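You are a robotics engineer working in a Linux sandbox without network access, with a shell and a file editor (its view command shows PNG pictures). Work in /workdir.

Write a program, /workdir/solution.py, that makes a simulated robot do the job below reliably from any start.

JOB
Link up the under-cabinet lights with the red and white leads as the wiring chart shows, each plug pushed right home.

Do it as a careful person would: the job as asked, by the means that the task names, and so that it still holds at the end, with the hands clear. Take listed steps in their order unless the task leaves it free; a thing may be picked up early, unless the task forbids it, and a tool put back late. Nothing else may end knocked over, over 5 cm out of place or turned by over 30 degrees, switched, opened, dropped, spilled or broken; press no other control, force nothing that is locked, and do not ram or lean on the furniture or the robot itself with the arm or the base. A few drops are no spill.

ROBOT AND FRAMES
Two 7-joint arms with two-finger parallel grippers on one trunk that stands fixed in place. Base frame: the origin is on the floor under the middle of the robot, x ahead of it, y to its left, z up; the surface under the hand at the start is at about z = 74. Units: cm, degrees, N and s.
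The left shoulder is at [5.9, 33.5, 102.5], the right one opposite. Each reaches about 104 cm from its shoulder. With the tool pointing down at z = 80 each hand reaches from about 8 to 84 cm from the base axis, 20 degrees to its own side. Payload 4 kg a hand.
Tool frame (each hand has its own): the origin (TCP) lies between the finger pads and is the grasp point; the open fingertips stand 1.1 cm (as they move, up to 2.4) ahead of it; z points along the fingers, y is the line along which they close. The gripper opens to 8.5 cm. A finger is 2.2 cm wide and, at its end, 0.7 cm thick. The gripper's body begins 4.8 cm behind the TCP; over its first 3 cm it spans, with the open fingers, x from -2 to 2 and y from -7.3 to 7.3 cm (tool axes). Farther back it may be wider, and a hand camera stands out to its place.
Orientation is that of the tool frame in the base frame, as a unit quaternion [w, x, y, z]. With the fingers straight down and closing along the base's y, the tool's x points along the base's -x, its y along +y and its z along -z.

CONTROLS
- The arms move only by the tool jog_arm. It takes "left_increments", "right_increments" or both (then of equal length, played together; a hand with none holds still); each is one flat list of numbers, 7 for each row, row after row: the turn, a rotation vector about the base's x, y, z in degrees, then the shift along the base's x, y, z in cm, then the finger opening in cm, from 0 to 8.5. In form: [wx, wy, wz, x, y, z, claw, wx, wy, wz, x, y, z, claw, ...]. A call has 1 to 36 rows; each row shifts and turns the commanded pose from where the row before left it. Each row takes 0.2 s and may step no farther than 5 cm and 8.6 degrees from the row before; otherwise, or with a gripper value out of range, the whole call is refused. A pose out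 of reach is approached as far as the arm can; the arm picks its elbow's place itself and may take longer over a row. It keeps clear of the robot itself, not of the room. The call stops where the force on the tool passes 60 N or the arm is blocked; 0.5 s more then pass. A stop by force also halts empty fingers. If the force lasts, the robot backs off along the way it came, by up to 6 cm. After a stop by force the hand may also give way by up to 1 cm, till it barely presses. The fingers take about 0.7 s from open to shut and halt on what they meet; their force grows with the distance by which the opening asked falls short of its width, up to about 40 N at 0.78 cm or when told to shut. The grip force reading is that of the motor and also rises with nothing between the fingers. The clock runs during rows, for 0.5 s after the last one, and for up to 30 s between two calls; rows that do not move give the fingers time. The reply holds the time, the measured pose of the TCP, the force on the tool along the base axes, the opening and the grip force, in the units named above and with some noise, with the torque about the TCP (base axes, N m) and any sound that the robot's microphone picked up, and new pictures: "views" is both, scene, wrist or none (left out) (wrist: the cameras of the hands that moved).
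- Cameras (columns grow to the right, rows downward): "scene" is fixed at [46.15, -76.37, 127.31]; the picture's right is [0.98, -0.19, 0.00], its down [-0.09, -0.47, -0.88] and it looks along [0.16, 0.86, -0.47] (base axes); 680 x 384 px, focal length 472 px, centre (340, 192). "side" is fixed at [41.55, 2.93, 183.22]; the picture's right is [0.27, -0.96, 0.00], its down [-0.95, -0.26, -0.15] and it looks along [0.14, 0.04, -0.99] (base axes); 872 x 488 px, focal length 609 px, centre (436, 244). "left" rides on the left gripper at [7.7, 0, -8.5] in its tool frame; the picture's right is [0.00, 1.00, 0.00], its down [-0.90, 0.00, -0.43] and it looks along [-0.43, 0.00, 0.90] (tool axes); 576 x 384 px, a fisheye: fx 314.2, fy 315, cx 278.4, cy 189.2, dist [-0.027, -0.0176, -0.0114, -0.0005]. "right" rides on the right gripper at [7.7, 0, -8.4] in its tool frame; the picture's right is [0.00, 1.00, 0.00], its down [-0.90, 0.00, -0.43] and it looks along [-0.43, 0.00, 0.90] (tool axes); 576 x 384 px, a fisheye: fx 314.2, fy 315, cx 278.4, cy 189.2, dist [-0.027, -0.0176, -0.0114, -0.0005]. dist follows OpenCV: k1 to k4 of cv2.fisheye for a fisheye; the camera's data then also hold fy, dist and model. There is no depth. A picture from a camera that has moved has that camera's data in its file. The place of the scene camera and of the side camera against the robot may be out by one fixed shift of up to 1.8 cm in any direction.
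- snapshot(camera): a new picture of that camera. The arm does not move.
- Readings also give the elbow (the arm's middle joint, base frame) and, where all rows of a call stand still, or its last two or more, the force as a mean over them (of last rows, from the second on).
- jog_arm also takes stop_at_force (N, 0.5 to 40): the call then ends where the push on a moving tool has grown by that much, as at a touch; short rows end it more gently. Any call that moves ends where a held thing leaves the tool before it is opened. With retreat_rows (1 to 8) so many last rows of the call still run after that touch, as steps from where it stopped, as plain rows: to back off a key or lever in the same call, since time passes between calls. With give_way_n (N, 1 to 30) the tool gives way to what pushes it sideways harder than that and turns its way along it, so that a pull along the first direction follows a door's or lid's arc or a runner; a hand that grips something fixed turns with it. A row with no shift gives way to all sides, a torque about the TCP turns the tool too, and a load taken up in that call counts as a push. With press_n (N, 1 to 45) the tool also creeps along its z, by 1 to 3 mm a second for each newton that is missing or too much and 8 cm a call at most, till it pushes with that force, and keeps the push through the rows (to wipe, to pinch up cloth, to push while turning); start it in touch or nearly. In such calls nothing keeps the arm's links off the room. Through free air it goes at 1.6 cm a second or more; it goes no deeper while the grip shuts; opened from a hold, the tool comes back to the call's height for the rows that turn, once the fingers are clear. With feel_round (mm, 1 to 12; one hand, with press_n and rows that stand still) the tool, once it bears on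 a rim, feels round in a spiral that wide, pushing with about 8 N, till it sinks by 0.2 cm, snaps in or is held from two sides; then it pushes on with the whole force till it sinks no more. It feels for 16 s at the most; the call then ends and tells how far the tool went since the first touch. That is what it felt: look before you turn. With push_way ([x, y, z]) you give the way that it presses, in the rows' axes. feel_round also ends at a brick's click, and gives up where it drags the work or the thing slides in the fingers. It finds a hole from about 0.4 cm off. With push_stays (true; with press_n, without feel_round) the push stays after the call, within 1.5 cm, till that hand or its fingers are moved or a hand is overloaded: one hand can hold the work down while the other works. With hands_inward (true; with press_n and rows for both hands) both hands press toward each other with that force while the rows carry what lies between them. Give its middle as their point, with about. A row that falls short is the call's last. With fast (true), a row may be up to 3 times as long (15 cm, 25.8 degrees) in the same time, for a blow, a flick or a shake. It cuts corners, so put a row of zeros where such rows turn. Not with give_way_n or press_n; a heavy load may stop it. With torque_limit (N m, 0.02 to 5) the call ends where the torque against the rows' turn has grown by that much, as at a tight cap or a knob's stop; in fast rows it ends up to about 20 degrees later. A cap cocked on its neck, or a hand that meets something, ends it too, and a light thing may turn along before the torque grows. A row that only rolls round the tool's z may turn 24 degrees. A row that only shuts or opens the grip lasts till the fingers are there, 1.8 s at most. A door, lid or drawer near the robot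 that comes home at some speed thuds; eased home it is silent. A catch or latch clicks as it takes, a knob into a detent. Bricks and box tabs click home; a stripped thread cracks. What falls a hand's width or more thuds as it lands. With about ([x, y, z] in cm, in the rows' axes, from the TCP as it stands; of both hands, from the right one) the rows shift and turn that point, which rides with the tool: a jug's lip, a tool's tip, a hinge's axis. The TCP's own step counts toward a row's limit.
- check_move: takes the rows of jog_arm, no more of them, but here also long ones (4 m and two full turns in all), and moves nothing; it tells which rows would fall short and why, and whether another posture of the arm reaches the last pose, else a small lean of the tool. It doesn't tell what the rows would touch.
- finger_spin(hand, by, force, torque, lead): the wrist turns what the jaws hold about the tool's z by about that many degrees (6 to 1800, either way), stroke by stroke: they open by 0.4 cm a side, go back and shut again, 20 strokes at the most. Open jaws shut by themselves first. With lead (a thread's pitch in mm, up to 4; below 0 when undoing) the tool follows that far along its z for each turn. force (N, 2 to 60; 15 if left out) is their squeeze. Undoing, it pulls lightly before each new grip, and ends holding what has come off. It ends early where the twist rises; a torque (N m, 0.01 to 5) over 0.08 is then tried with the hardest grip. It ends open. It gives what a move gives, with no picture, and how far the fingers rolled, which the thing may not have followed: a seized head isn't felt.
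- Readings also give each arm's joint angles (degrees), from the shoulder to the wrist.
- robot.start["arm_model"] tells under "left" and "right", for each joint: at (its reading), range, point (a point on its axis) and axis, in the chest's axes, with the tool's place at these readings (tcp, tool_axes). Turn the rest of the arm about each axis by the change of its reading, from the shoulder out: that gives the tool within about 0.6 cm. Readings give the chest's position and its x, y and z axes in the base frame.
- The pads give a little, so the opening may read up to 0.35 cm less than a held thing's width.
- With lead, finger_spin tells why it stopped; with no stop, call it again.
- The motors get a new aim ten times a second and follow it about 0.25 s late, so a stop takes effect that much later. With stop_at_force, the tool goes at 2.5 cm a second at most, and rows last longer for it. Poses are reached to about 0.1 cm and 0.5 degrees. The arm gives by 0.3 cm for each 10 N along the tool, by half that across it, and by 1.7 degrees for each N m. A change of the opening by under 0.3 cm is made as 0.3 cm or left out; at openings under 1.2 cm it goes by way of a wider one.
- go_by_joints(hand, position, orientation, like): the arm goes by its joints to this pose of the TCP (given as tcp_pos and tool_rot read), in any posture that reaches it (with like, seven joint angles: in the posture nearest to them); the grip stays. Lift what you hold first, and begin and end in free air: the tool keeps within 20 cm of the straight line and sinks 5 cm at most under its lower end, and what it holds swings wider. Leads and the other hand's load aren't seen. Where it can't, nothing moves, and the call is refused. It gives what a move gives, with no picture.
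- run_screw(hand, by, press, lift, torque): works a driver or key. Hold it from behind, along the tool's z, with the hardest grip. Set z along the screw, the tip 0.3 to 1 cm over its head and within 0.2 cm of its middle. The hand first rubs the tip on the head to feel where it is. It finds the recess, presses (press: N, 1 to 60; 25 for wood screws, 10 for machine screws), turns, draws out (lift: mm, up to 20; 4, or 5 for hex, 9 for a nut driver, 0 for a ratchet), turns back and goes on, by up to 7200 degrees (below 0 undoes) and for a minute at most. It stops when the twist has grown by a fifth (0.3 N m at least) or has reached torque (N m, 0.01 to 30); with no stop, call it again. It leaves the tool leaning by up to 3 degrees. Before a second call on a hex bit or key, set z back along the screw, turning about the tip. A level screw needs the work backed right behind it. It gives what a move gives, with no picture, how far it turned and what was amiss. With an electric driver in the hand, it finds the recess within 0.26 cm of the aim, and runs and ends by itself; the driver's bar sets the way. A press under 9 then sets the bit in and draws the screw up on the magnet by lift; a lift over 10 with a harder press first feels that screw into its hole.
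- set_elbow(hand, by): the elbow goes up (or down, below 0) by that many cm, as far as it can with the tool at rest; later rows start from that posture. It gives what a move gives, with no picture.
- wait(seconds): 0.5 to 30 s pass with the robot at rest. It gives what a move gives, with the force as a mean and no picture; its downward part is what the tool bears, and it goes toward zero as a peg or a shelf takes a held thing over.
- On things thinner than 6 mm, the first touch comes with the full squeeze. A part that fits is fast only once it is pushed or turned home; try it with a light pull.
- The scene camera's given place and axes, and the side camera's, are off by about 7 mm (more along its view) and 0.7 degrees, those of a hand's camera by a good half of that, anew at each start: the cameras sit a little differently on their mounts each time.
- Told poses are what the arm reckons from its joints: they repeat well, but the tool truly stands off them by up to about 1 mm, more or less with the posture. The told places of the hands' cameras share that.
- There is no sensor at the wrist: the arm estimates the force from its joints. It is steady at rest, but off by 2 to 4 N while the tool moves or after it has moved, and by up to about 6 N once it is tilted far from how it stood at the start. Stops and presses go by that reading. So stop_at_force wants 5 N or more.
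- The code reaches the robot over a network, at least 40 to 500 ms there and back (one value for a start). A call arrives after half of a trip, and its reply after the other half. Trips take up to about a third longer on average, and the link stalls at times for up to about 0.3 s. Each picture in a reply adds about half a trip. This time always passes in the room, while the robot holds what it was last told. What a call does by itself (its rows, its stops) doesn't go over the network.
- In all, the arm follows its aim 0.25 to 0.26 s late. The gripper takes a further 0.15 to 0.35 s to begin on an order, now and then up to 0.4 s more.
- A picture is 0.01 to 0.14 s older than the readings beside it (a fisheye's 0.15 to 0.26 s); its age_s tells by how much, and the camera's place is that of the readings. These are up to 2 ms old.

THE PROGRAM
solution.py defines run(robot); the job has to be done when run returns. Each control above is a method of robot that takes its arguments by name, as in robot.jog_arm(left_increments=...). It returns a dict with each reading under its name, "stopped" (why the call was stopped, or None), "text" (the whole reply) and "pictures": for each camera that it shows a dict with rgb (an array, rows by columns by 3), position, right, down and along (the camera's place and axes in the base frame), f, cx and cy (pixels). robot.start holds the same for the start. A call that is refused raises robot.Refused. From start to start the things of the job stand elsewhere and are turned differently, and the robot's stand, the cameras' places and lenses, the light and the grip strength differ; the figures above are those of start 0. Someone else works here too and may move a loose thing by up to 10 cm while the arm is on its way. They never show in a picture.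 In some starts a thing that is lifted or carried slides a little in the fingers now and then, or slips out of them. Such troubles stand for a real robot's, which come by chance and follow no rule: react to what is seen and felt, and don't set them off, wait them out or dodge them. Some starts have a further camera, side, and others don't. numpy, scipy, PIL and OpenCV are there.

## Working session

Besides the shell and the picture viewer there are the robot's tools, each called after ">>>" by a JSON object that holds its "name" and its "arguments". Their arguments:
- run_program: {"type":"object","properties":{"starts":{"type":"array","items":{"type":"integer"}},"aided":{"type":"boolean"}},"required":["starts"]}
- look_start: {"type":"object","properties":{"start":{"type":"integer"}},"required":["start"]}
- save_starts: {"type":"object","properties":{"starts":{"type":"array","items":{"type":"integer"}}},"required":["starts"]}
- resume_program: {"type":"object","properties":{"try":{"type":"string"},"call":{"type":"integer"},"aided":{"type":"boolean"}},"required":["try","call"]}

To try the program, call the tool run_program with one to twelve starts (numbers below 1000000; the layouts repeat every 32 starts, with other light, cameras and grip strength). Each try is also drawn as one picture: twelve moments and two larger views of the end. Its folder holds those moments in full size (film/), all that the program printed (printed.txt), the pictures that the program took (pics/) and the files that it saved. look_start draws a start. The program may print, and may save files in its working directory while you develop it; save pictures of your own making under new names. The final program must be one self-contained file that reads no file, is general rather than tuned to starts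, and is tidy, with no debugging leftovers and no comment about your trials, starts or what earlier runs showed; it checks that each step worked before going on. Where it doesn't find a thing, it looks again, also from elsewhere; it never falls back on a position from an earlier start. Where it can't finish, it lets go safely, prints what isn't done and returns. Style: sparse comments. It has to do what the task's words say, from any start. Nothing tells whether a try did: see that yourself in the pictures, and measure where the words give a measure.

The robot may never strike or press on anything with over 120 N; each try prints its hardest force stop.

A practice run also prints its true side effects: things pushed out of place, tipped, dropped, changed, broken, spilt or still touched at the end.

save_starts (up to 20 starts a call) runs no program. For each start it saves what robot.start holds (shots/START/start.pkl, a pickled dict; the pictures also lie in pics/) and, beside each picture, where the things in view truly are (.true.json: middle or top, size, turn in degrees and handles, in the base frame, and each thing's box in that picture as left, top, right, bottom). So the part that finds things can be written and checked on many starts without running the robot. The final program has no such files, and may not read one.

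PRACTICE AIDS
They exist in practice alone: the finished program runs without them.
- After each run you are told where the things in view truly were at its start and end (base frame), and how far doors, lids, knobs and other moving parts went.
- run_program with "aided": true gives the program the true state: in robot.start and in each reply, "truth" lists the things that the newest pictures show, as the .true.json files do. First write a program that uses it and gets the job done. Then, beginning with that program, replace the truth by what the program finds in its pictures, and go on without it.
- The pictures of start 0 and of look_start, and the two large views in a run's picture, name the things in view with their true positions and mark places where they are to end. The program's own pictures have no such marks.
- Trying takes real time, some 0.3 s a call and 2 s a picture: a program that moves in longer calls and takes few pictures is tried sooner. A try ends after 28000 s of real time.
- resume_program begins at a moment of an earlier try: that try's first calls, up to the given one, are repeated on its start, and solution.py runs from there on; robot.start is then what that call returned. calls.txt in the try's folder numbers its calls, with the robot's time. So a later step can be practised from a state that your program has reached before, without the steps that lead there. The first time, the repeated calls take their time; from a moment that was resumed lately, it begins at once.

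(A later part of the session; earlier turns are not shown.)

```bash
cd /workdir; cat src/f_grasp.py src/g_plan.py
```

```text
VOXEL = 0.15


def within_gripper(points, at, opening, margin=0.0, inner=0.0):
    """Which points the gripper meets as it comes down to a pose and shuts to an inner half width."""
    x, y, z = ((points - at[:3]) @ tool(*at[3:])).T
    rise = fingertip(opening) - z
    wide = opening / 2 + np.interp(rise, [0.6, 0.7, 3.8, 4.2, 10], [0.7, 1.35, 1.35, 3.1, 5.6])
    deep = np.interp(rise, [3.7, 4.1, 11, 12], [1.1, 2.0, 2.0, 5.0])
    fingers = (rise > -margin) & (np.abs(x) < deep + margin) & (np.abs(y) < wide + margin) & ((np.abs(y) > inner) | (rise > 6))
    return fingers | ((rise > 8) & (x > 0) & (x < 10.5) & (np.abs(y) < 3))


def fixtures(batten, seated, near):
    """Points on the batten, the chart behind it and the plugs that are in, around a place."""
    along = (near - batten.middle) @ batten.along + np.arange(-14, 14, 0.3)
    profile = [(LABEL_PROUD, up) for up in np.arange(-4, -1, 0.5)] + [(0, up) for up in np.arange(-1, 1.4, 0.4)]
    profile += [(-back, 1.3) for back in np.arange(0.5, 8, 0.5)] + [(-9, up) for up in np.arange(0, 26, 1.0)]
    points = [batten.at(back, along[:, None], up) for back, up in profile]
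    body = box_points((-3.0, -0.65, -0.65), (1.3, 0.65, 0.65), (12, 4, 3))
    return np.concatenate(points + [plug.centre + body @ plug.axes.T for plug in seated])


def may_reach(hand, at):
    """A first guess at the arm's reach, to save asking about hopeless poses."""
    aside, yaw = SIDE[hand] * at[1], SIDE[hand] * at[3]
    return aside > np.interp(at[0], [62, 71], [-26, -17]) and np.interp(aside, [10, 25, 40, 52], [-75, -58, -42, -22]) < yaw < 200


class Grip:
    """A way to take something: offset is where it then sits in the tool frame, level when the tool's tilt is lean."""

    def __init__(self, hand, at, opening, cost, point, lean, flip=0):
        self.hand, self.at, self.opening, self.cost, self.lean, self.flip = hand, at, opening, cost, lean, flip
        self.offset = (point - at[:3]) @ tool(*at[3:]) * [1, 0, 1]

    def above(self, height=7.0):
        return shifted(self.at, -height * tool(*self.at[3:])[:, 2])

    def holding(self, point, yaw):
        """The pose that puts what is held at a point, heading along yaw."""
        yaw = own_yaw(self.hand, yaw + self.flip)
        return pose(point - tool(yaw, self.lean) @ self.offset, yaw, self.lean)


def solid_near(sight, centre, radius, depth=0.03):
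    table = sight.batten.table
    spans = (np.arange(c - radius, c + radius, VOXEL) for c in centre[:2])
    grid = np.stack(np.meshgrid(*spans, np.arange(table + 0.15, max(table + 7, centre[2] + 3), VOXEL)), -1)
    return sight.solid(grid.reshape(-1, 3), depth)


def crowding(points, at, opening, inner):
    """The volume that the fingers would meet, and a little for what they would pass closely."""
    close = points[within_gripper(points, at, opening, 0.3, inner)]
    return VOXEL ** 3 * (within_gripper(close, at, opening, 0.0, inner).sum() + 0.1 * len(close))


def plug_grips(plug, sight, seated):
    """Ways to take a loose plug by its sides, with a cost that is over 1 where something lies in the way."""
    table, pitch = sight.batten.table, np.degrees(np.arcsin(plug.way[2]))
    fixed = fixtures(sight.batten, seated, plug.centre)
    others = solid_near(sight, plug.centre, 5.0)
    others = others[(plug.distance(others) > 0.3) & (np.abs((others - plug.centre) @ heading(plug.yaw + 90)) > 0.9)]
    grips = []
    for flip, skew, lean, (clear, over), (back, aside, play) in itertools.product(
            (0, 180), (0, -12, 12, -24, 24), (7, 0, 15, 24), ((0.2, 0.25), (0.42, 0.78)),
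            ((0.3, 0, 0.65), (0.3, 0, 0.35), (0.3, 0.25, 0.55), (0.3, -0.25, 0.55), (0.9, 0, 0.35), (0.0, 0, 0.35))):
        tilt = lean + (-pitch if flip else pitch)
        opening = PLUG_WIDTH / np.cos(np.radians(skew)) + 2.2 * np.tan(np.radians(abs(skew))) + 2 * play
        tip = plug.centre - back * plug.way + aside * heading(plug.yaw + 90)
        tip[2] = max(tip[2] - 0.35, table + clear + 1.1 * abs(np.sin(np.radians(tilt))))
        axes = tool(plug.yaw + flip + skew, tilt)
        at = pose(tip - fingertip(PLUG_WIDTH) * axes[:, 2], plug.yaw + flip + skew, tilt)
        if abs(tilt) > 40 or within_gripper(fixed, at, opening, 0.2).any():
            continue
        cost = 12 * crowding(others[others[:, 2] > table + over], at, opening, 0.0)
        cost += 0.008 * abs(skew) + 0.008 * abs(lean - 7) + 0.1 * (0.65 - play) + 0.15 * abs(back - 0.3) + 0.03 * (clear > 0.3)
        for hand in SIDE:
            at = pose(at[:3], own_yaw(hand, at[3]), tilt)
            if may_reach(hand, at):
                grips.append(Grip(hand, at, opening, cost, plug.centre, lean, flip))
    return sorted(grips, key=lambda grip: grip.cost)


def cord_grips(plug, sight, seated):
    """Ways to pinch a plug's own cord, each with the length of cord between the fingers and the plug's centre."""
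    table, grips = sight.batten.table, []
    for index in range(2, min(len(plug.cord) - 14, 44), 2):
        point, way = plug.cord[index], plug.cord[index - 2] - plug.cord[index + 2]
        if sight.batten.gap(point) > 29 or abs(way[2]) > 0.6 * length(way):
            continue
        others, fixed = solid_near(sight, point, 3.3), fixtures(sight.batten, seated, point)
        own = np.concatenate([np.linspace(a, b, 4) for a, b in zip(plug.cord, plug.cord[1:index + 10])])
        others = others[cKDTree(own * [1, 1, 0.6]).query(others * [1, 1, 0.6])[0] > 0.42]
        for flip, skew, opening in itertools.product((0, 180), (0, -20, 20), (2.0, 1.5)):
            yaw = np.degrees(np.arctan2(way[1], way[0])) + flip + skew
            at = pose([*point[:2], max(point[2] - 0.4, table + 0.05) + fingertip(0)], yaw)
            if within_gripper(fixed, at, opening, 0.2).any():
                continue
            cost = 12 * crowding(others, at, opening, -1.0) + 0.03 * index + 0.01 * abs(skew) + 0.2 * (2.0 - opening)
            for hand in SIDE:
                at = pose(at[:3], own_yaw(hand, yaw))
                if may_reach(hand, at):
                    grips.append((Grip(hand, at, opening, cost, point, 0, flip), index * CORD_STEP + 2.3))
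    return sorted(grips, key=lambda pair: pair[0].cost)


CHART = (('red', 'driver OUT', 'sensor IN'), ('red', 'sensor OUT', 'dimmer IN'), ('red', 'dimmer OUT', 'splitter IN'),
         ('white', 'splitter 1', 'light A'), ('white', 'splitter 2', 'light B'),
         ('white', 'splitter 3', 'light C'), ('white', 'splitter 4', 'light D'))
COLOUR = {name: colour for colour, *names in CHART for name in names}
OTHER_END = {a: b for _, *names in CHART for a, b in (names, names[::-1])}
UNTRACED = 75.0


def seated_plug(batten, name):
    return Plug(COLOUR[name], batten.at(PLUG_LENGTH / 2, SOCKETS[name]), turn('z', batten.yaw), name)


def likely_cord(a, b):
    """Roughly how a cord lies between two plugs."""
    t = np.linspace(0, 1, 50)[:, None]
    for handle in np.arange(26, 1, -1.5):
        first, second = a.tail - handle * heading(a.yaw), b.tail - handle * heading(b.yaw)
        curve = (1 - t) ** 3 * a.tail + 3 * t * (1 - t) * ((1 - t) * first + t * second) + t ** 3 * b.tail
        if length(np.diff(curve, axis=0)).sum() < CORD_LENGTH:
            break
    return curve


def cover(cord, plug):
    """From 0 to 1: how far a cord lies in the way of taking a plug."""
    return float(np.clip((3.3 - length((cord - plug.centre)[:, :2]).min()) / 1.8, 0, 1))


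def matchings(items):
    if not items:
        yield []
    for other in items[1:]:
        for rest in matchings([item for item in items[1:] if item is not other]):
            yield [(items[0], other)] + rest


def pair_up(ends, sight, others):
    """Set mate, cord and trust of each end from the cords traced now and from what was known before."""
    if len(ends) % 2:
        ends = ends + [Plug(None, np.zeros(3), np.eye(3))]
    traces = {end: sight.trace(end, [e for e in ends if e is not end], others) for end in ends}
    costs = {}
    for a, b in itertools.combinations(ends, 2):
        traced = min(traces[a].get(b, (UNTRACED,))[0], traces[b].get(a, (UNTRACED,))[0], UNTRACED)
        side_by_side = abs(length(a.centre - b.centre) - 4.8) < 1.2 and a.way @ b.way > 0.95
        costs[a, b] = traced - (min(a.trust, b.trust, 12) if a.mate is b else 3 * (side_by_side and a.mate is b.mate))
        log('  trace', a.centre[:2], b.centre[:2], traced, costs[a, b]) if traced < UNTRACED or a.mate is b else None
    ranked = sorted(((sum(costs[pair] for pair in pairs), pairs) for pairs in matchings(ends)), key=lambda m: m[0])
    for pair in ranked[0][1]:
        margin = next((cost for cost, pairs in ranked if pair not in pairs), np.inf) - ranked[0][0]
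        for a, b in (pair, pair[::-1]):
            a.mate, a.trust = b, margin
            a.cord = traces[a][b][1] if b in traces[a] else traces[b][a][1][::-1] if a in traces[b] else None


def next_lead(loose, seated, batten):
    """The plug to take next and its socket, such that finished loops cover few of the plugs that are still loose."""
    leads = [(a, a.mate) for i, a in enumerate(loose) if a.mate in loose[i + 1:]]
    homes = {name: seated_plug(batten, name) for name in SOCKETS}
    loops = {link: likely_cord(homes[link[1]], homes[link[2]]) for link in CHART}
    covers = {(link, lead): sum(cover(loops[link], plug) for plug in lead) for link in CHART for lead in leads}

    def effort(plug, name):
        sides = np.array([plug.centre[1], homes[name].centre[1]])
        return (length(plug.centre - homes[name].centre) / 22) ** 2 + 0.6 * (sides.min() < -11 and sides.max() > 11)

    @functools.cache
    def opening(link, lead):
        options = []
        for (first, second), (name, other) in itertools.product((lead, lead[::-1]), (link[1:], link[:0:-1])):
            crossed = (first.centre - second.centre) @ batten.along * (SOCKETS[name] - SOCKETS[other]) < 0
            cost = effort(first, name) + effort(second, other) + 0.2 * effort(first, name) + 0.5 * crossed
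            options.append((cost + cover(likely_cord(homes[name], second)[:30], second), first, name))
        return min(options, key=lambda option: option[0])

    @functools.cache
    def best(links, leads):
        options = [(0.0, None, None)] if not links or not leads else []
        for link, lead in itertools.product(links, leads):
            if link[0] == lead[0].colour:
                cost, plug, name = opening(link, lead)
                rest = tuple(other for other in leads if other is not lead)
                cost += sum(covers[link, other] for other in rest)
                cost += 0.4 * sum(cover(other[0].cord, p) for other in rest if other[0].cord is not None for p in lead)
                options.append((cost + best(tuple(k for k in links if k is not link), rest)[0], plug, name))
        return min(options, key=lambda option: option[0], default=(99.0, None, None))

    return best(tuple(link for link in CHART if not set(link[1:]) & set(seated)), tuple(leads))[1:]
```

```bash
cd /workdir; cat src/h_job.py src/z_dev.py; cat dev.py; cat build.sh
```

```text
# Camera stations for a survey: distance before the batten, height over the table, tilt.
STATIONS = ((30.0, 26.0, -8.0), (20.0, 25.0, -8.0), (10.0, 23.0, -6.0))


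class Job:
    def __init__(self, robot):
        self.arms = {hand: Arm(robot, hand) for hand in SIDE}
        self.batten, self.sight, self.table = None, None, TABLE_GUESS
        self.loose, self.seated = [], {}
        self.surveys, self.attempts = 0, collections.Counter()

    # Getting about

    def route(self, arm, goal):
        safe = self.table + 11.0
        up = [shifted(p, (safe - p[2]) * UP) if p[2] < safe - 0.5 else None for p in (arm.aim, goal)]
        return [p for p in (*up, goal) if p is not None]

    def travel(self, arm, goal, **how):
        return arm.go(*self.route(arm, goal), **how)

    def park(self, arm):
        if not arm.parked:
            self.travel(arm, pose([50, 45 * SIDE[arm.hand], self.table + 21]))
            arm.parked = True

    def use(self, hand):
        self.park(self.arms['left' if hand == 'right' else 'right'])
        return self.arms[hand]

    # Looking

    def find_batten(self):
        for x, y, z in ((55, 22, 22), (50, 30, 28), (58, 16, 25)):
            views = []
            for hand, arm in self.arms.items():
                self.travel(arm, pose([x, y * SIDE[hand], self.table + z]), claw=OPEN, look=True)
                views.append(arm.view())
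            guesses = guess_batten(views)
            views = [view for hand in SIDE for view in self.socket_views(hand, guesses[0])] if guesses else []
            for guess in guesses:
                batten, mounts, counts = calibrate(views, guess)
                log('batten', batten.middle, batten.yaw, counts)
                if min(counts.values()) >= 18:
                    self.batten, self.table = batten, batten.table
                    for hand, arm in self.arms.items():
                        arm.mount = mounts[hand]
                    return True
        return False

    def socket_views(self, hand, batten):
        arm, side = self.use(hand), SIDE[hand]
        for back, aside, up, yaw, tilt, roll in ((7, 0, 4, 0, 15, 0), (9, 0, 7, 35, 15, 0), (9, 0, 7, -20, 15, 0),
                                                 (4, 0, 8, 0, -5, 0), (9, 0, 7, 0, 30, 0), (9, -3, 8, 0, 15, 20),
                                                 (9, 3, 8, 0, 15, -20)):
            arm.go(pose(batten.at(back, 2 + 18 * side + aside, up), batten.yaw + side * yaw, tilt, roll), look=True)
            yield arm.view()

    def look(self, stations):
        """Take a picture from each station: distance before the batten, along it, height over the table, tilt."""
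        poses = []
        for back, along, height, tilt in stations:
            camera = self.batten.at(back, along, height - SOCKET_HEIGHT)
            poses.append(pose(camera - tool(self.batten.yaw, tilt) @ [7.7, 0, -8.5], self.batten.yaw, tilt))
        main = 'left' if np.mean([p[1] for p in poses]) > 0 else 'right'
        outlines = []
        for hand in sorted(SIDE, key=lambda hand: hand == main):
            own = [p for p in poses if (SIDE[main] * p[1] > -14) == (hand == main)]
            if own and length(own[0][:2] - self.arms[hand].aim[:2]) > length(own[-1][:2] - self.arms[hand].aim[:2]):
                own.reverse()
            for goal in own:
                self.travel(self.use(hand), goal, claw=OPEN, step=4.9, look=True)
                outlines.append(self.arms[hand].outline(self.batten))
        self.sight = Sight(outlines, self.batten)
        log('SIGHT', len(outlines), snapshot(self))

    def survey(self, low, high):
        """Look over a stretch of the table, from other places each time, and note the plugs on it."""
        self.surveys += 1
        spots = np.linspace(low - 11, high + 11, max(int((high - low + 22) / 5.0) + 1, 8))
        limits = np.array([-56, 56]) - self.batten.middle[1]
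        stations = itertools.islice(itertools.cycle(STATIONS), self.surveys % 3, None)
        self.look([(back, along, *rest) for along, (back, *rest) in zip(np.clip(spots, *limits), stations)])
        self.note(self.batten.at(32, low - 5), self.batten.at(0.5, high + 5))

    def survey_all(self):
        self.survey(-44, 44)

    def inspect(self, plug):
        """Look closely at one plug; whether it was found again."""
        gap, along = self.batten.gap(plug.centre), self.batten.offset(plug.centre)
        stations = []
        for back, aside in ((2, -13), (12, -3), (3, 0), (-4, 5), (2, 13)):
            back = max(back, 8.5 - gap)
            stations.append((gap + back, along + aside, 22, max(np.degrees(np.arctan2(back, 22)) - 15, -15)))
        self.look(stations)
        self.note(self.batten.at(gap + 5, along - 6), self.batten.at(max(gap - 6, 0.5), along + 6))
        return plug in self.loose and plug.fresh

    def note(self, corner, opposite):
        """Bring the list of loose plugs up to date with those now seen between two corners."""
        low, high = np.minimum(corner, opposite), np.maximum(corner, opposite)
        low[2], high[2] = self.table + 0.65, self.table + 6.5
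        found = self.sight.plugs(low, high, self.seated.values())
        old = self.loose
        gone = [not len(self.sight.solid(plug.centre[None], 0.3, 0)) for plug in old]
        costs = np.full((len(old), len(found)), 1e3)
        for (i, was), (j, now) in itertools.product(enumerate(old), enumerate(found)):
            moved = (length(was.centre - now.centre) + length(was.tail - now.tail)) / 2
            if was.colour == now.colour and (gone[i] or moved < 3):
                costs[i, j] = np.sqrt(moved + 0.5)
        matches = {i: j for i, j in zip(*linear_sum_assignment(costs)) if costs[i, j] < 1e3}
        self.loose = [plug for j, plug in enumerate(found) if j not in matches.values()]
        for i, plug in enumerate(old):
            plug.fresh = i in matches
            if plug.fresh:
                plug.put(found[matches[i]].centre, found[matches[i]].axes)
            if plug.fresh or not gone[i]:
                self.loose.append(plug)
        log('found', [(p.colour[0], *np.round([*p.centre[:2], p.centre[2] - self.table, p.yaw, p.cost], 2).tolist()) for p in sorted(found, key=lambda p: -p.centre[1])], 'gone', sum(gone), 'loose', len(self.loose))

    def waiting(self):
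        """The plugs that are in while the other end of their lead is not."""
        return [plug for name, plug in self.seated.items() if OTHER_END[name] not in self.seated]

    def tally(self):
        return collections.Counter(p.colour for p in (*self.loose, *self.seated.values())) == collections.Counter(COLOUR.values())

    def pair(self, colour):
        ends = [plug for plug in self.loose + self.waiting() if plug.colour == colour]
        pair_up(ends, self.sight, self.loose)
        log('pairs', [(*np.round(p.centre[:2], 1).tolist(), ends.index(p.mate) if p.mate in ends else None, round(float(min(p.trust, 99)))) for p in ends])

    def take_stock(self):
        for _ in range(2):
            self.survey_all()
            if self.tally():
                break
        for colour in ('red', 'white'):
            self.pair(colour)

    def follow(self, colour):
        """Look over all unfinished leads of a colour and trace their cords."""
        ends = [plug for plug in self.loose + self.waiting() if plug.colour == colour]
        alongs = [self.batten.offset(plug.centre) for plug in ends]
        self.survey(min(alongs), max(alongs))
        if self.tally():
            self.pair(colour)
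        else:
            self.take_stock()

    # Handling

    def take(self, grip, plug=None):
        """Come down and shut. With a plug: only if it still lies there, and whether it is held squarely."""
        arm = self.use(grip.hand)
        log('TAKE', grip.hand, grip.at, 'open', grip.opening, 'cost', grip.cost, 'lean', grip.lean, 'flip', grip.flip)
        if not self.travel(arm, grip.above(), claw=grip.opening, look=True):
            return False
        if plug is not None and not Sight([arm.outline(self.batten)], self.batten).shows(plug):
            log('not there')
            return False
        arm.go(grip.above(5.5), still=0)
        arm.go(grip.at, step=0.5, still=1, stop_at_force=10)
        if length(arm.pose[:3] - grip.at[:3]) < 0.3:
            arm.go(claw=SHUT, still=5, loaded=True)
            if plug is None or self.holds(arm):
                return True
            arm.go(claw=grip.opening, still=3, loaded=True)
        arm.go(grip.above(), step=2)
        return False

    def holds(self, arm):
        return abs(arm.width - PLUG_WIDTH) < 0.22

    def let_go(self, arm, opening=2.3):
        arm.go(claw=opening, still=4, loaded=True)
        arm.go(shifted(arm.aim, 2 * UP), step=1, still=0, loaded=True)
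        arm.go(shifted(arm.aim, 5 * UP), step=2.5, still=2)

    def carry(self, grip, start, goal):
        """The way over the plugs that are in and over their cords."""
        height = self.table + 9.0 + min(0.12 * length(goal[:2] - start[:2]), 3.0) - grip.offset[2] + 2.2
        back = max(6 - self.batten.gap(start[:3]), 0) * self.batten.into
        return [shifted(start, 1.5 * UP - back), shifted(start, (height - start[2]) * UP - back), shifted(goal, (height - goal[2]) * UP)]

    def before(self, grip, name, back):
        return grip.holding(self.batten.at(PLUG_LENGTH / 2 + back, SOCKETS[name]), self.batten.yaw)

    def short_of_home(self, arm, grip):
        return self.batten.gap(arm.pose[:3] + arm.axes @ grip.offset) - PLUG_LENGTH / 2

    def push_home(self, arm, grip, name, shift):
        arm.heard('snap')
        for force in (30, 40):
            arm.go(shifted(self.before(grip, name, -0.07 * force), shift), step=0.15, still=2, loaded=True, stop_at_force=force)
            log('pushed', force, self.short_of_home(arm, grip))
            if arm.heard('snap'):
                return True
        return False

    def insert(self, grip, name):
        arm = self.arms[grip.hand]
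        ready = self.before(grip, name, 1.8)
        way = self.carry(grip, arm.aim, ready)
        arm.go(*way[:2], step=1.5, look=True)
        arm.go(way[2], step=2)
        if not self.holds(arm):
            return False
        arm.go(ready, step=0.5, look=True, stop_at_force=12)
        for up in (0.0, 0.3, -0.3):
            if not self.holds(arm):
                return False
            arm.go(shifted(self.before(grip, name, 1.4), up * UP), step=0.3, still=2)
            arm.go(shifted(self.before(grip, name, -0.5), up * UP), step=0.15, still=2, loaded=True, stop_at_force=9)
            log('touch', name, up, self.short_of_home(arm, grip))
            if arm.heard('snap') or self.short_of_home(arm, grip) < 0.85:
                return self.push_home(arm, grip, name, up * UP) or self.short_of_home(arm, grip) < 0.12
        return False

    def free_spots(self, plug, wish):
        """Places on the table for a plug, the best first: clear of other things and near the wished one."""
        backs, alongs = np.meshgrid(np.arange(7, 25.1, 1.5), np.arange(-42, 42.1, 1.5))
        spots = self.batten.at(backs.reshape(-1, 1), alongs.reshape(-1, 1), PLUG_WIDTH / 2 - SOCKET_HEIGHT)
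        things = [other.centre + np.linspace(-2, 2, 5)[:, None] * other.way for other in self.loose if other is not plug]
        things += [other.cord for other in self.loose if other.cord is not None and plug not in (other, other.mate)]
        for name, other in self.seated.items():
            end = self.seated.get(OTHER_END[name])
            things.append(likely_cord(other, end) if end else other.tail - np.arange(14)[:, None] * other.way)
        room = cKDTree(np.concatenate(things + [[self.batten.middle]])[:, :2]).query(spots[:, :2])[0]
        costs = 0.12 * length(spots - wish) + np.maximum(5 - room, 0) ** 2 / 4 + 9 * (np.abs(spots[:, 1]) > 48)
        if plug.mate is not None:
            costs += np.maximum(length(spots - plug.mate.centre) - 26, 0)
        return spots[np.argsort(costs)]

    def put_down(self, grip, plug, wish):
        arm = self.arms[grip.hand]
        if self.batten.gap(arm.pose[:3]) < 8 and arm.pose[2] < self.table + 8:
            arm.go(shifted(arm.aim, -1.5 * self.batten.into), step=0.3, loaded=True)
        for spot in self.free_spots(plug, wish)[:60:3] if self.holds(arm) else ():
            goal = grip.holding(spot, self.batten.yaw)
            way = self.carry(grip, arm.aim, goal)
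            if may_reach(arm.hand, goal) and arm.reaches(*way, goal):
                log('PUT', spot)
                arm.go(*way, shifted(goal, 2.5 * UP), step=2)
                arm.go(goal, step=0.4, stop_at_force=6)
                break
        held = arm.pose[:3] + arm.axes @ grip.offset
        if self.holds(arm):
            plug.put(held, turn('z', arm.pose[3] - grip.flip), sure=True)
        self.let_go(arm, 3.0)

    def drag(self, plug):
        """Pull a plug that can't be taken into the clear by its own cord."""
        self.follow(plug.colour)
        if plug not in self.loose or plug.cord is None:
            return
        spots = self.free_spots(plug, plug.centre - 5 * heading(plug.yaw))
        shifts = (spots - plug.centre) * [1, 1, 0]
        fitting = (length(shifts) > 3.5) & (-shifts @ heading(plug.yaw) > 0.45 * length(shifts))
        shift = shifts[fitting][0] if fitting.any() else -4 * heading(plug.yaw)
        for grip, trail in cord_grips(plug, self.sight, self.seated.values())[:12]:
            end = plug.centre + shift * (1 + trail / length(shift))
            goal = grip.holding(np.r_[end[:2], self.table + 0.8], np.degrees(np.arctan2(-shift[1], -shift[0])))
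            goal[3] = grip.at[3] + np.clip(wrap(goal[3] - grip.at[3]), -30, 30)
            back = shifted(grip.at, 0.8 * UP - 2.5 * heading(grip.at[3] - grip.flip))
            arm = self.use(grip.hand)
            if arm.reaches(*self.route(arm, grip.above()), grip.at, back, goal):
                log('DRAG', plug.centre, shift, trail)
                if self.take(grip):
                    arm.go(shifted(grip.at, 0.6 * UP), back, shifted(goal, 2 * UP), goal, step=0.5, stop_at_force=12)
                    self.let_go(arm, 2.0)
                    plug.put(plug.centre + shift, plug.axes, sure=True)
                return

    def first_in_reach(self, grips, beyond):
        """The best of these grips for which the arm can do the taking and the moves that follow."""
        asked = set()
        hands = sorted(SIDE, key=lambda hand: min((g.cost for g in grips if g.hand == hand), default=9) + 0.2 * self.arms[hand].parked)
        for hand in hands:
            for grip in grips:
                kind = (hand, round(grip.at[3]), grip.lean)
                if grip.hand == hand and kind not in asked and sum(k[0] == hand for k in asked) < 12:
                    asked.add(kind)
                    arm = self.use(hand)
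                    if arm.reaches(*self.route(arm, grip.above()), grip.at, *beyond(grip)):
                        return grip
        return None

    def connect(self, plug, name):
        """One go at getting a plug into a socket; where that can't be done at once, move it to a better place."""
        self.attempts[name] += 1
        grips = plug_grips(plug, self.sight, self.seated.values())
        log('CONNECT', name, plug.centre, plug.yaw, np.degrees(plug.way[2]), 'best', grips[0].cost if grips else None)
        grips = [grip for grip in grips if grip.cost < 0.7 + 0.5 * self.attempts[name]]
        direct = [grip for grip in grips if not grip.flip and may_reach(grip.hand, self.before(grip, name, 0))]
        to_socket = lambda grip: [*self.carry(grip, grip.at, self.before(grip, name, 1.8)), self.before(grip, name, -2.2)]
        grip = self.first_in_reach(direct, to_socket)
        if grip is not None:
            if self.take(grip, plug):
                if self.insert(grip, name):
                    self.let_go(self.arms[grip.hand])
                    home = seated_plug(self.batten, name)
                    self.loose.remove(plug)
                    plug.put(home.centre, home.axes, sure=True)
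                    plug.socket, self.seated[name] = name, plug
                    log('SEATED', name)
                else:
                    self.put_down(grip, plug, self.batten.at(12, SOCKETS[name], -SOCKET_HEIGHT))
            return
        grip = self.first_in_reach(grips, lambda grip: [])
        if grip is None:
            self.drag(plug)
        elif self.take(grip, plug):
            wish = self.batten.at(14, SOCKETS[name], -SOCKET_HEIGHT)
            wish[1] = SIDE[grip.hand] * max(SIDE[grip.hand] * wish[1], -6)
            self.put_down(grip, plug, wish)

    def step(self):
        waiting = self.waiting()
        if waiting:
            self.follow(waiting[0].colour)
            plug, name = waiting[0].mate, OTHER_END[waiting[0].socket]
        else:
            plug, name = next_lead(self.loose, self.seated, self.batten)
        if plug in self.loose and self.inspect(plug):
            self.connect(plug, name)
        else:
            self.take_stock()

    def work(self):
        self.take_stock()
        for _ in range(30):
            if len(self.seated) == len(SOCKETS):
                break
            self.step()
        self.look([(8, along, 20, -6) for along in np.arange(-40, 41, 8)])


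def run(robot):
    job = Job(robot)
    if job.find_batten():
        job.work()
    for arm in job.arms.values():
        job.park(arm)
    missing = [name for name in SOCKETS if name not in job.seated]
    print('Not done: no plug in ' + ', '.join(missing) if missing else 'All seven leads are plugged in.')


import pickle as _pk, time as _tm
class _Rec:
    """Development only: records every call."""
    def __init__(s, robot):
        s._r = robot; s.start = robot.start; s.Refused = robot.Refused; s._f = open('rec.pkl', 'wb'); s.n = 0; s.t = 0
        s._put('start', {}, robot.start)
    def _put(s, name, k, r):
        if isinstance(r, dict):
            r = dict(r); r['pictures'] = {c: {a: b for a, b in p.items() if a != 'rgb'} for c, p in (r.get('pictures') or {}).items()}
        _pk.dump((s.n, name, k, r), s._f); s._f.flush()
    def __getattr__(s, name):
        def call(**k):
            s.n += 1
            try: r = getattr(s._r, name)(**k)
            except s.Refused as e:
                s._put(name, k, 'refused: %s' % e); raise
            s._put(name, k, r); s.t = r.get('time', s.t); return r
        return call
_log = open('log.txt', 'w'); _rec = None
def log(*a):
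    print('[%s %.0f]' % (_rec.n, _rec.t), *[np.round(x, 2).tolist() if isinstance(x, (np.ndarray, float, np.floating)) else x for x in a], file=_log, flush=True)
def snapshot(job):
    import copy
    _pk.dump((_rec.n, [(o.view.told[0], o.view.hand) for o in job.sight.outlines], np.r_[job.batten.middle, job.batten.yaw], {h: a.mount for h, a in job.arms.items()},
              [(p.colour, p.centre, p.axes, p.socket) for p in (*job.loose, *job.seated.values())]), _sf); _sf.flush()
    return ''
_sf = open('sights.pkl', 'wb')
_run = run
def run(robot):
    global _rec
    _rec = _Rec(robot)
    try: _run(_rec)
    except Exception:
        import traceback; log(traceback.format_exc()); print(traceback.format_exc()[-600:])
import rec,time,pickle,sys
from mont import mont
def src(*names):
    import glob
    return ''.join(open(glob.glob(f'src/{n}_*.py')[0]).read() for n in names)
import json,numpy as np,cv2
from scipy.spatial.transform import Rotation
def qmat(q): return Rotation.from_quat([q[1], q[2], q[3], q[0]]).as_matrix()
import itertools,glob
def draw(o,plugs=(),paths=(),mask=True,scale=2,pts=()):
    "picture of an outline with plugs and paths"
    v=o.view;im=cv2.resize(v.rgb,None,fx=scale,fy=scale,interpolation=cv2.INTER_CUBIC)[...,::-1].copy()
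    P=lambda x:np.round(((v.project(x)+0.5)*scale-0.5)*8).astype(np.int32)
    if mask:
        m=cv2.resize(o.maps[...,0],im.shape[1::-1])>0
        e=m&~(cv2.erode(m.astype(np.uint8),np.ones((3,3)))>0);im[e]=(255,200,0)
    for k,path in enumerate(paths):
        cv2.polylines(im,[P(path)],False,[(0,255,0),(255,0,255),(0,255,255),(255,255,0),(0,128,255),(255,100,100),(150,255,150)][k%7],1,cv2.LINE_AA,3)
    for i,p in enumerate(plugs):
        c=np.array(list(itertools.product((-1.3,1.3),(-.65,.65),(-.65,.65))));q=P(p.centre+c@p.axes.T)
        if np.abs(q).max()>2e4: continue
        for a in range(8):
            for bit in (1,2,4):
                if not a&bit: cv2.line(im,tuple(q[a].tolist()),tuple(q[a|bit].tolist()),(0,200,0),1,cv2.LINE_AA,3)
        t=P(p.centre+2.8*p.way)//8;cv2.putText(im,str(i),(int(t[0])-5,int(t[1])+8),0,0.5,(0,255,255),1)
    for q in (P(np.array(pts))//8 if len(pts) else ()): cv2.circle(im,(int(q[0]),int(q[1])),1,(255,0,255),-1)
    return im
def crop(im,o,pt,size,scale):
    c=((o.view.project(pt)+0.5)*scale).astype(int);im=cv2.copyMakeBorder(im,size,size,size,size,0)
    c=np.clip(c,0,np.array(im.shape[1::-1])-2*size);return im[c[1]:c[1]+2*size,c[0]:c[0]+2*size]
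def truth(st):
    T={}
    for f in glob.glob(f'shots/{st%32}/pics/*.true.json'):
        d=json.load(open(f));d=d if isinstance(d,list) else d.get('things',d)
        for t in d:
            if 'plug' in t['name']: T[tuple(t['centre'])]=t
    return T
def sight007(st,G):
    cal=pickle.load(open('v/cal007.pkl','rb'));R=rec.load(f'007_start{st}');b=G['Batten'](*cal[st][0]);O=[]
    for n in range(19,33):
        r=R[n][2]
        if r['pictures']:
            h,p=next(iter(r['pictures'].items()))
            O.append(G['Outline'](G['View'](p,h,cal[st][1][h]),b,np.array(r[h+'_tcp_pos']),qmat(r[h+'_tool_rot']),8.5))
    return G['Sight'](O,b),b
def log(*a): print(*[np.round(x, 2).tolist() if isinstance(x, (np.ndarray, float, np.floating)) else x for x in a])
def sights(run):
    f=open(rec.rundir(run)+'/sights.pkl','rb');out={}
    while 1:
        try:s=pickle.load(f)
        except EOFError:return out
        out[s[0]]=s
_cache={}
def replay(run,n,G):
    "Sight that ended at or before call n, with the plugs known before it"
    if run not in _cache:_cache.clear();_cache[run]=(rec.load(run,False),sights(run))
    R,SS=_cache[run];k=max(c for c in SS if c<=n);_,vs,bb,mounts,plugs=SS[k];b=G['Batten'](*bb);O=[]
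    for place,h in vs:
        for c in range(k,0,-1):
            r=R[c][2];p=r['pictures'].get(h) if isinstance(r,dict) else None
            if p and np.allclose(p['position'],place):break
        p=dict(p,rgb=cv2.imread(p['file'])[...,::-1].copy())
        O.append(G['Outline'](G['View'](p,h,mounts[h]),b,np.array(r[h+'_tcp_pos']),qmat(r[h+'_tool_rot']),r[h+'_gripper_width']));O[-1].call=c
    P=[G['Plug'](c,x,a,s) for c,x,a,s in plugs]
    return G['Sight'](O,b),b,[p for p in P if not p.socket],[p for p in P if p.socket]
#!/bin/bash
# build.sh dev | final
cd /workdir
if [ "$1" = final ]; then cat src/[a-h]_*.py | grep -v '^ *log(' | grep -v '^ *plug.cost = cost' > solution.py; else cat src/[a-h]_*.py $2 src/z_dev.py > solution.py; fi
python -m py_compile solution.py && wc -l solution.py
```

View /workdir/start0/pics/000_side.png

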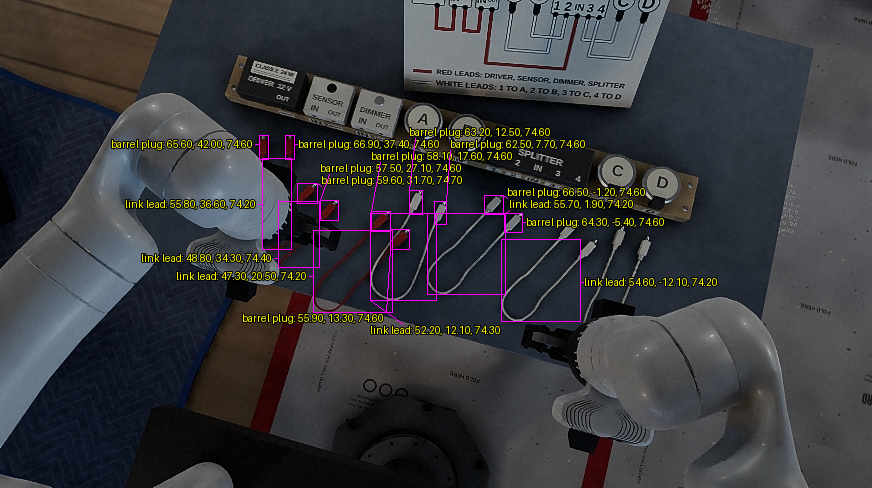

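```bash
cd /workdir; cat rec.py pm.py mont.py endview.py ins.py; ls runs | tail -20; grep -E "CONNECT|DRAG|PUT|SEATED|touch|pushed|not there|pop" runs/008_start7/log.txt | cut -c1-150
```

```text
import pickle,glob,cv2,os,json,numpy as np
def rundir(r): 
    if os.path.isdir(r): return r
    g=sorted(glob.glob(f'runs/{r}')) or sorted(glob.glob(f'runs/{r}*')); return g[0]
def load(run,images=True):
    "dict call number -> (name,args,reply); pictures get 'file' (and rgb)"
    run=rundir(run);R={};f=open(run+'/rec.pkl','rb')
    files={}
    for p in sorted(glob.glob(run+'/pics/*.png'),key=lambda p:int(os.path.basename(p).split('_')[0])):
        files.setdefault(os.path.basename(p)[:-4].split('_')[1],[]).append(p)
    while 1:
        try:n,name,k,r=pickle.load(f)
        except EOFError:break
        if isinstance(r,dict):
            for c,p in r['pictures'].items():
                while files.get(c):
                    fn=files[c].pop(0)
                    if np.allclose(json.load(open(fn[:-4]+'.json'))['position'],p['position'],atol=0.011):
                        p['file']=fn
                        if images:p['rgb']=cv2.imread(fn)[...,::-1].copy()
                        break
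        R[n]=(name,k,r)
    return R
"pm.py RUN COLS SCALE calls(n, a-b, n:cam)... [crop=x0,y0,x1,y1]"
import sys,rec,cv2
from mont import mont
R=rec.load(sys.argv[1],False);fs=[];ls=[];crop=None
for a in sys.argv[4:]:
    if a.startswith('crop='):crop=list(map(int,a[5:].split(',')));continue
    n,_,c=a.partition(':')
    lo,_,hi=n.partition('-')
    for k in range(int(lo),int(hi or lo)+1):
        if k in R and isinstance(R[k][2],dict):
          for cam,p in R[k][2]['pictures'].items():
            if (cam==c if c else cam in('left','right')) and 'file' in p: fs.append(cv2.imread(p['file']));ls.append(f'{k} {cam}')
if crop:fs=[f[crop[1]:crop[3],crop[0]:crop[2]] for f in fs]
mont(fs,int(sys.argv[2]),'v/a.png',float(sys.argv[3]),ls)
import sys,cv2,numpy as np
def mont(files,cols,out,scale=1.0,labels=None):
    ims=[cv2.imread(f) if isinstance(f,str) else f for f in files]
    ims=[cv2.resize(i,None,fx=scale,fy=scale,interpolation=cv2.INTER_AREA if scale<1 else cv2.INTER_CUBIC) for i in ims]
    h=max(i.shape[0] for i in ims);w=max(i.shape[1] for i in ims)
    rows=(len(ims)+cols-1)//cols
    M=np.zeros((h*rows,w*cols,3),np.uint8)
    for k,i in enumerate(ims):
        i=i.copy()
        l=labels[k] if labels else (files[k] if isinstance(files[k],str) else str(k))
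        cv2.putText(i,str(l)[-40:],(3,14),0,0.45,(0,255,255),1)
        M[k//cols*h:k//cols*h+i.shape[0],k%cols*w:k%cols*w+i.shape[1]]=i
    cv2.imwrite(out,M)
if __name__=='__main__':
    mont(sys.argv[4:],int(sys.argv[2]),sys.argv[1],float(sys.argv[3]))
"endview.py RUN starts.. : last hand pictures of each start"
import sys,rec,cv2
from mont import mont
fs=[];ls=[]
for st in sys.argv[2:]:
    R=rec.load(f'{sys.argv[1]}_start{st}',False)
    P=[(n,p) for n in R if isinstance(R[n][2],dict) for c,p in R[n][2]['pictures'].items() if c in('left','right') and 'file' in p][-11:]
    P.sort(key=lambda t:t[1]['position'][1])
    for n,p in (P[2],P[5],P[8]): fs.append(cv2.imread(p['file'])[:300]);ls.append(f'{st}:{n}')
mont(fs,3,'v/a.png',1.0,ls)
import re,sys,ast
for st in sys.argv[2:]:
    L=open(f'runs/{sys.argv[1]}_start{st}/log.txt').read().split('\n');print('==',st)
    for i,l in enumerate(L):
        if 'TAKE' in l: take=re.search(r'TAKE (\w).*\[(.*)\] open (\S+).*lean (\S+)',l)
        if ' touch ' in l or ' pushed ' in l:
            m=re.search(r'off (\[.*?\]) F (\[.*?\]) w (\S+)',L[i-1]);off=ast.literal_eval(m[1])
            if 'touch' in l: print('\n'+l.split(']')[0][1:].split()[0],take[1],'yaw',take[2].split(',')[3],'lean',take[4],l.split('touch')[1],end=' | ')
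            else: print('P',l.split()[-1],end=' ')
            print(off[1:3],off[3:5],m[2],end=' | ')
    print()
003_start0
004_start0
004_start22
004_start5
005_start0
006_start0
007_start0
007_start10
007_start12
007_start14
007_start20
007_start22
007_start26
007_start3
007_start31
007_start7
008_start0
008_start10
008_start3
008_start7
[48 136] CONNECT splitter 1 [66.52, -7.03, 74.61] 18.05 0.0 best 0.0
[58 156] touch splitter 1 0.0 0.82
[59 159] pushed 30 0.02
[62 164] SEATED splitter 1
[79 207] CONNECT light A [65.69, -1.41, 74.61] 17.28 0.0 best 0.0
[89 228] touch light A 0.0 0.48
[90 232] pushed 30 -0.04
[93 236] SEATED light A
[98 247] CONNECT light B [61.71, -11.25, 74.61] -44.83 0.0 best 0.16
[108 268] touch light B 0.0 0.75
[109 272] pushed 30 -0.11
[112 277] SEATED light B
[129 318] CONNECT splitter 2 [61.37, -16.28, 74.61] -44.99 0.0 best 0.0
[139 341] touch splitter 2 0.0 0.35
[140 344] pushed 30 -0.17
[143 349] SEATED splitter 2
[149 365] CONNECT dimmer OUT [58.16, 9.11, 74.61] -9.08 0.0 best 0.0
[159 387] touch dimmer OUT 0.0 0.5
[160 390] pushed 30 -0.1
[163 395] SEATED dimmer OUT
[179 435] CONNECT splitter IN [58.34, 3.14, 74.61] -64.22 0.0 best 0.06
[191 460] touch splitter IN 0.0 0.81
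[192 463] pushed 30 0.16
[195 468] SEATED splitter IN
[200 481] CONNECT sensor OUT [61.61, 21.17, 74.61] -16.3 0.0 best 0.0
[210 501] touch sensor OUT 0.0 0.62
[211 505] pushed 30 -0.07
[214 510] SEATED sensor OUT
[227 543] CONNECT dimmer IN [60.39, 16.46, 74.61] -16.85 0.0 best 0.0
[237 564] touch dimmer IN 0.0 0.56
[238 567] pushed 30 0.01
[241 572] SEATED dimmer IN
[246 583] CONNECT sensor IN [60.17, 29.6, 74.61] -12.05 0.0 best 0.0
[256 604] touch sensor IN 0.0 0.63
[257 608] pushed 30 0.03
[260 613] SEATED sensor IN
[273 644] CONNECT driver OUT [61.94, 34.56, 74.61] 43.91 0.0 best 0.0
[283 665] touch driver OUT 0.0 0.52
[284 669] pushed 30 -0.0
[287 674] SEATED driver OUT
[293 687] CONNECT light C [57.38, -26.32, 74.61] 30.93 0.0 best 0.0
[303 709] touch light C 0.0 0.63
[304 712] pushed 30 0.13
[307 717] SEATED light C
[321 750] CONNECT splitter 3 [55.67, -18.69, 74.61] 48.6 0.0 best 0.0
[331 773] touch splitter 3 0.0 0.61
[332 776] pushed 30 0.07
[335 781] SEATED splitter 3
[340 792] CONNECT splitter 4 [58.08, -35.98, 74.61] -72.67 0.0 best 11.08
[374 866] DRAG [58.08, -35.99, 74.84] [-5.91, 4.37, -0.0] 8.3
[387 905] CONNECT splitter 4 [49.41, -33.86, 74.61] -78.23 0.0 best 0.0
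[397 930] touch splitter 4 0.0 0.38
[398 933] pushed 30 -0.09
[401 938] SEATED splitter 4
[414 966] CONNECT light D [55.72, -34.26, 74.61] -109.47 0.0 best 0.0
[424 992] touch light D 0.0 0.42
[425 995] pushed 30 -0.1
[428 1000] SEATED light D
```

```bash
cd /workdir; python pm.py 008_start7 4 0.62 144-148 164-178 187-190 196-199; sed -n '/CONNECT splitter IN/,/SEATED splitter IN/p' runs/008_start7/log.txt | cut -c1-200
```

```text
[179 435] CONNECT splitter IN [58.34, 3.14, 74.61] -64.22 0.0 best 0.06
[182 435] TAKE left [57.79, 4.29, 76.82, -64.22, 24.0, 0.0] open 2.6 cost 0.14 lean 24 flip 0
[183 440] left go [56.55, 6.86, 83.22, -64.22, 24.0, 0.0] off [0.08, 0.02, 0.1, 0.21, 0.28, -0.07] F [-0.9, 0.6, 0.6] w 2.6  
[184 441] left go [56.81, 6.31, 81.85, -64.22, 24.0, 0.0] off [-0.02, 0.06, -0.03, -0.21, 0.19, -0.05] F [-1.0, 1.7, 0.6] w 2.6  
[185 444] left go [57.79, 4.29, 76.82, -64.22, 24.0, 0.0] off [-0.06, 0.09, -0.06, -0.33, 0.14, -0.18] F [-0.7, 0.9, 1.5] w 2.6 {'stop_at_force': 10} 
[186 446] left go [57.79, 4.29, 76.82, -64.22, 24.0, 0.0] off [-0.06, 0.09, -0.06, -0.33, 0.14, -0.18] F [-0.7, 0.8, 1.5] w 1.28  
[187 449] left go [57.79, 4.29, 85.46, -64.22, 24.0, 0.0] off [-0.05, 0.09, -0.03, -0.33, 0.14, -0.18] F [-0.8, 0.6, 1.0] w 1.28  
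[188 452] left go [68.26, -16.93, 85.46, 0.13, 24.0, 0.0] off [0.16, 0.39, -0.3, 0.66, -0.21, 0.42] F [-0.9, 5.9, -1.8] w 1.32  
[189 456] left go [68.26, -16.93, 80.27, 0.13, 24.0, 0.0] off [-0.16, -0.37, 0.29, -0.49, 0.24, -0.04] F [0.5, 2.4, 0.8] w 1.32 {'stop_at_force': 12} 
[190 458] left go [68.66, -16.92, 80.27, 0.13, 24.0, 0.0] off [-0.01, -0.03, -0.03, 0.02, 0.01, -0.38] F [1.2, -0.3, -0.4] w 1.32  
[191 460] left go [70.56, -16.92, 80.27, 0.13, 24.0, 0.0] off [-1.3, 0.06, -0.08, 0.32, -0.35, -0.09] F [0.1, 1.4, 0.1] w 1.28 {'stop_at_force': 9} ["stopped in row 7 (left hand): the force on the too
[191 460] touch splitter IN 0.0 0.81
[192 463] left go [72.16, -16.92, 80.27, 0.13, 24.0, 0.0] off [-2.24, 0.03, -0.08, 0.12, -0.46, 0.07] F [-2.7, 4.4, 0.6] w 1.28 {'stop_at_force': 30} ['heard: snap', "stopped in row 14 (left hand): th
[192 463] pushed 30 0.16
[193 465] left go [69.92, -16.89, 80.19, 0.25, 23.54, 0.07] off [0.0, 0.12, -0.05, 0.16, 0.0, 0.2] F [-0.3, 3.2, 0.8] w 2.28  
[194 466] left go [69.92, -16.89, 82.19, 0.25, 23.54, 0.07] off [-0.15, 0.04, -0.73, -0.2, 0.11, 0.16] F [-3.0, 3.9, -4.4] w 2.28  
[195 468] left go [69.92, -16.89, 87.19, 0.25, 23.54, 0.07] off [-0.77, 0.64, -4.73, -0.31, -2.09, 2.05] F [-2.1, 1.8, -5.1] w 2.24  ['stops so far: 1', 'stopped in row 5 (left hand): the arm was bloc
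[195 468] SEATED splitter IN
```

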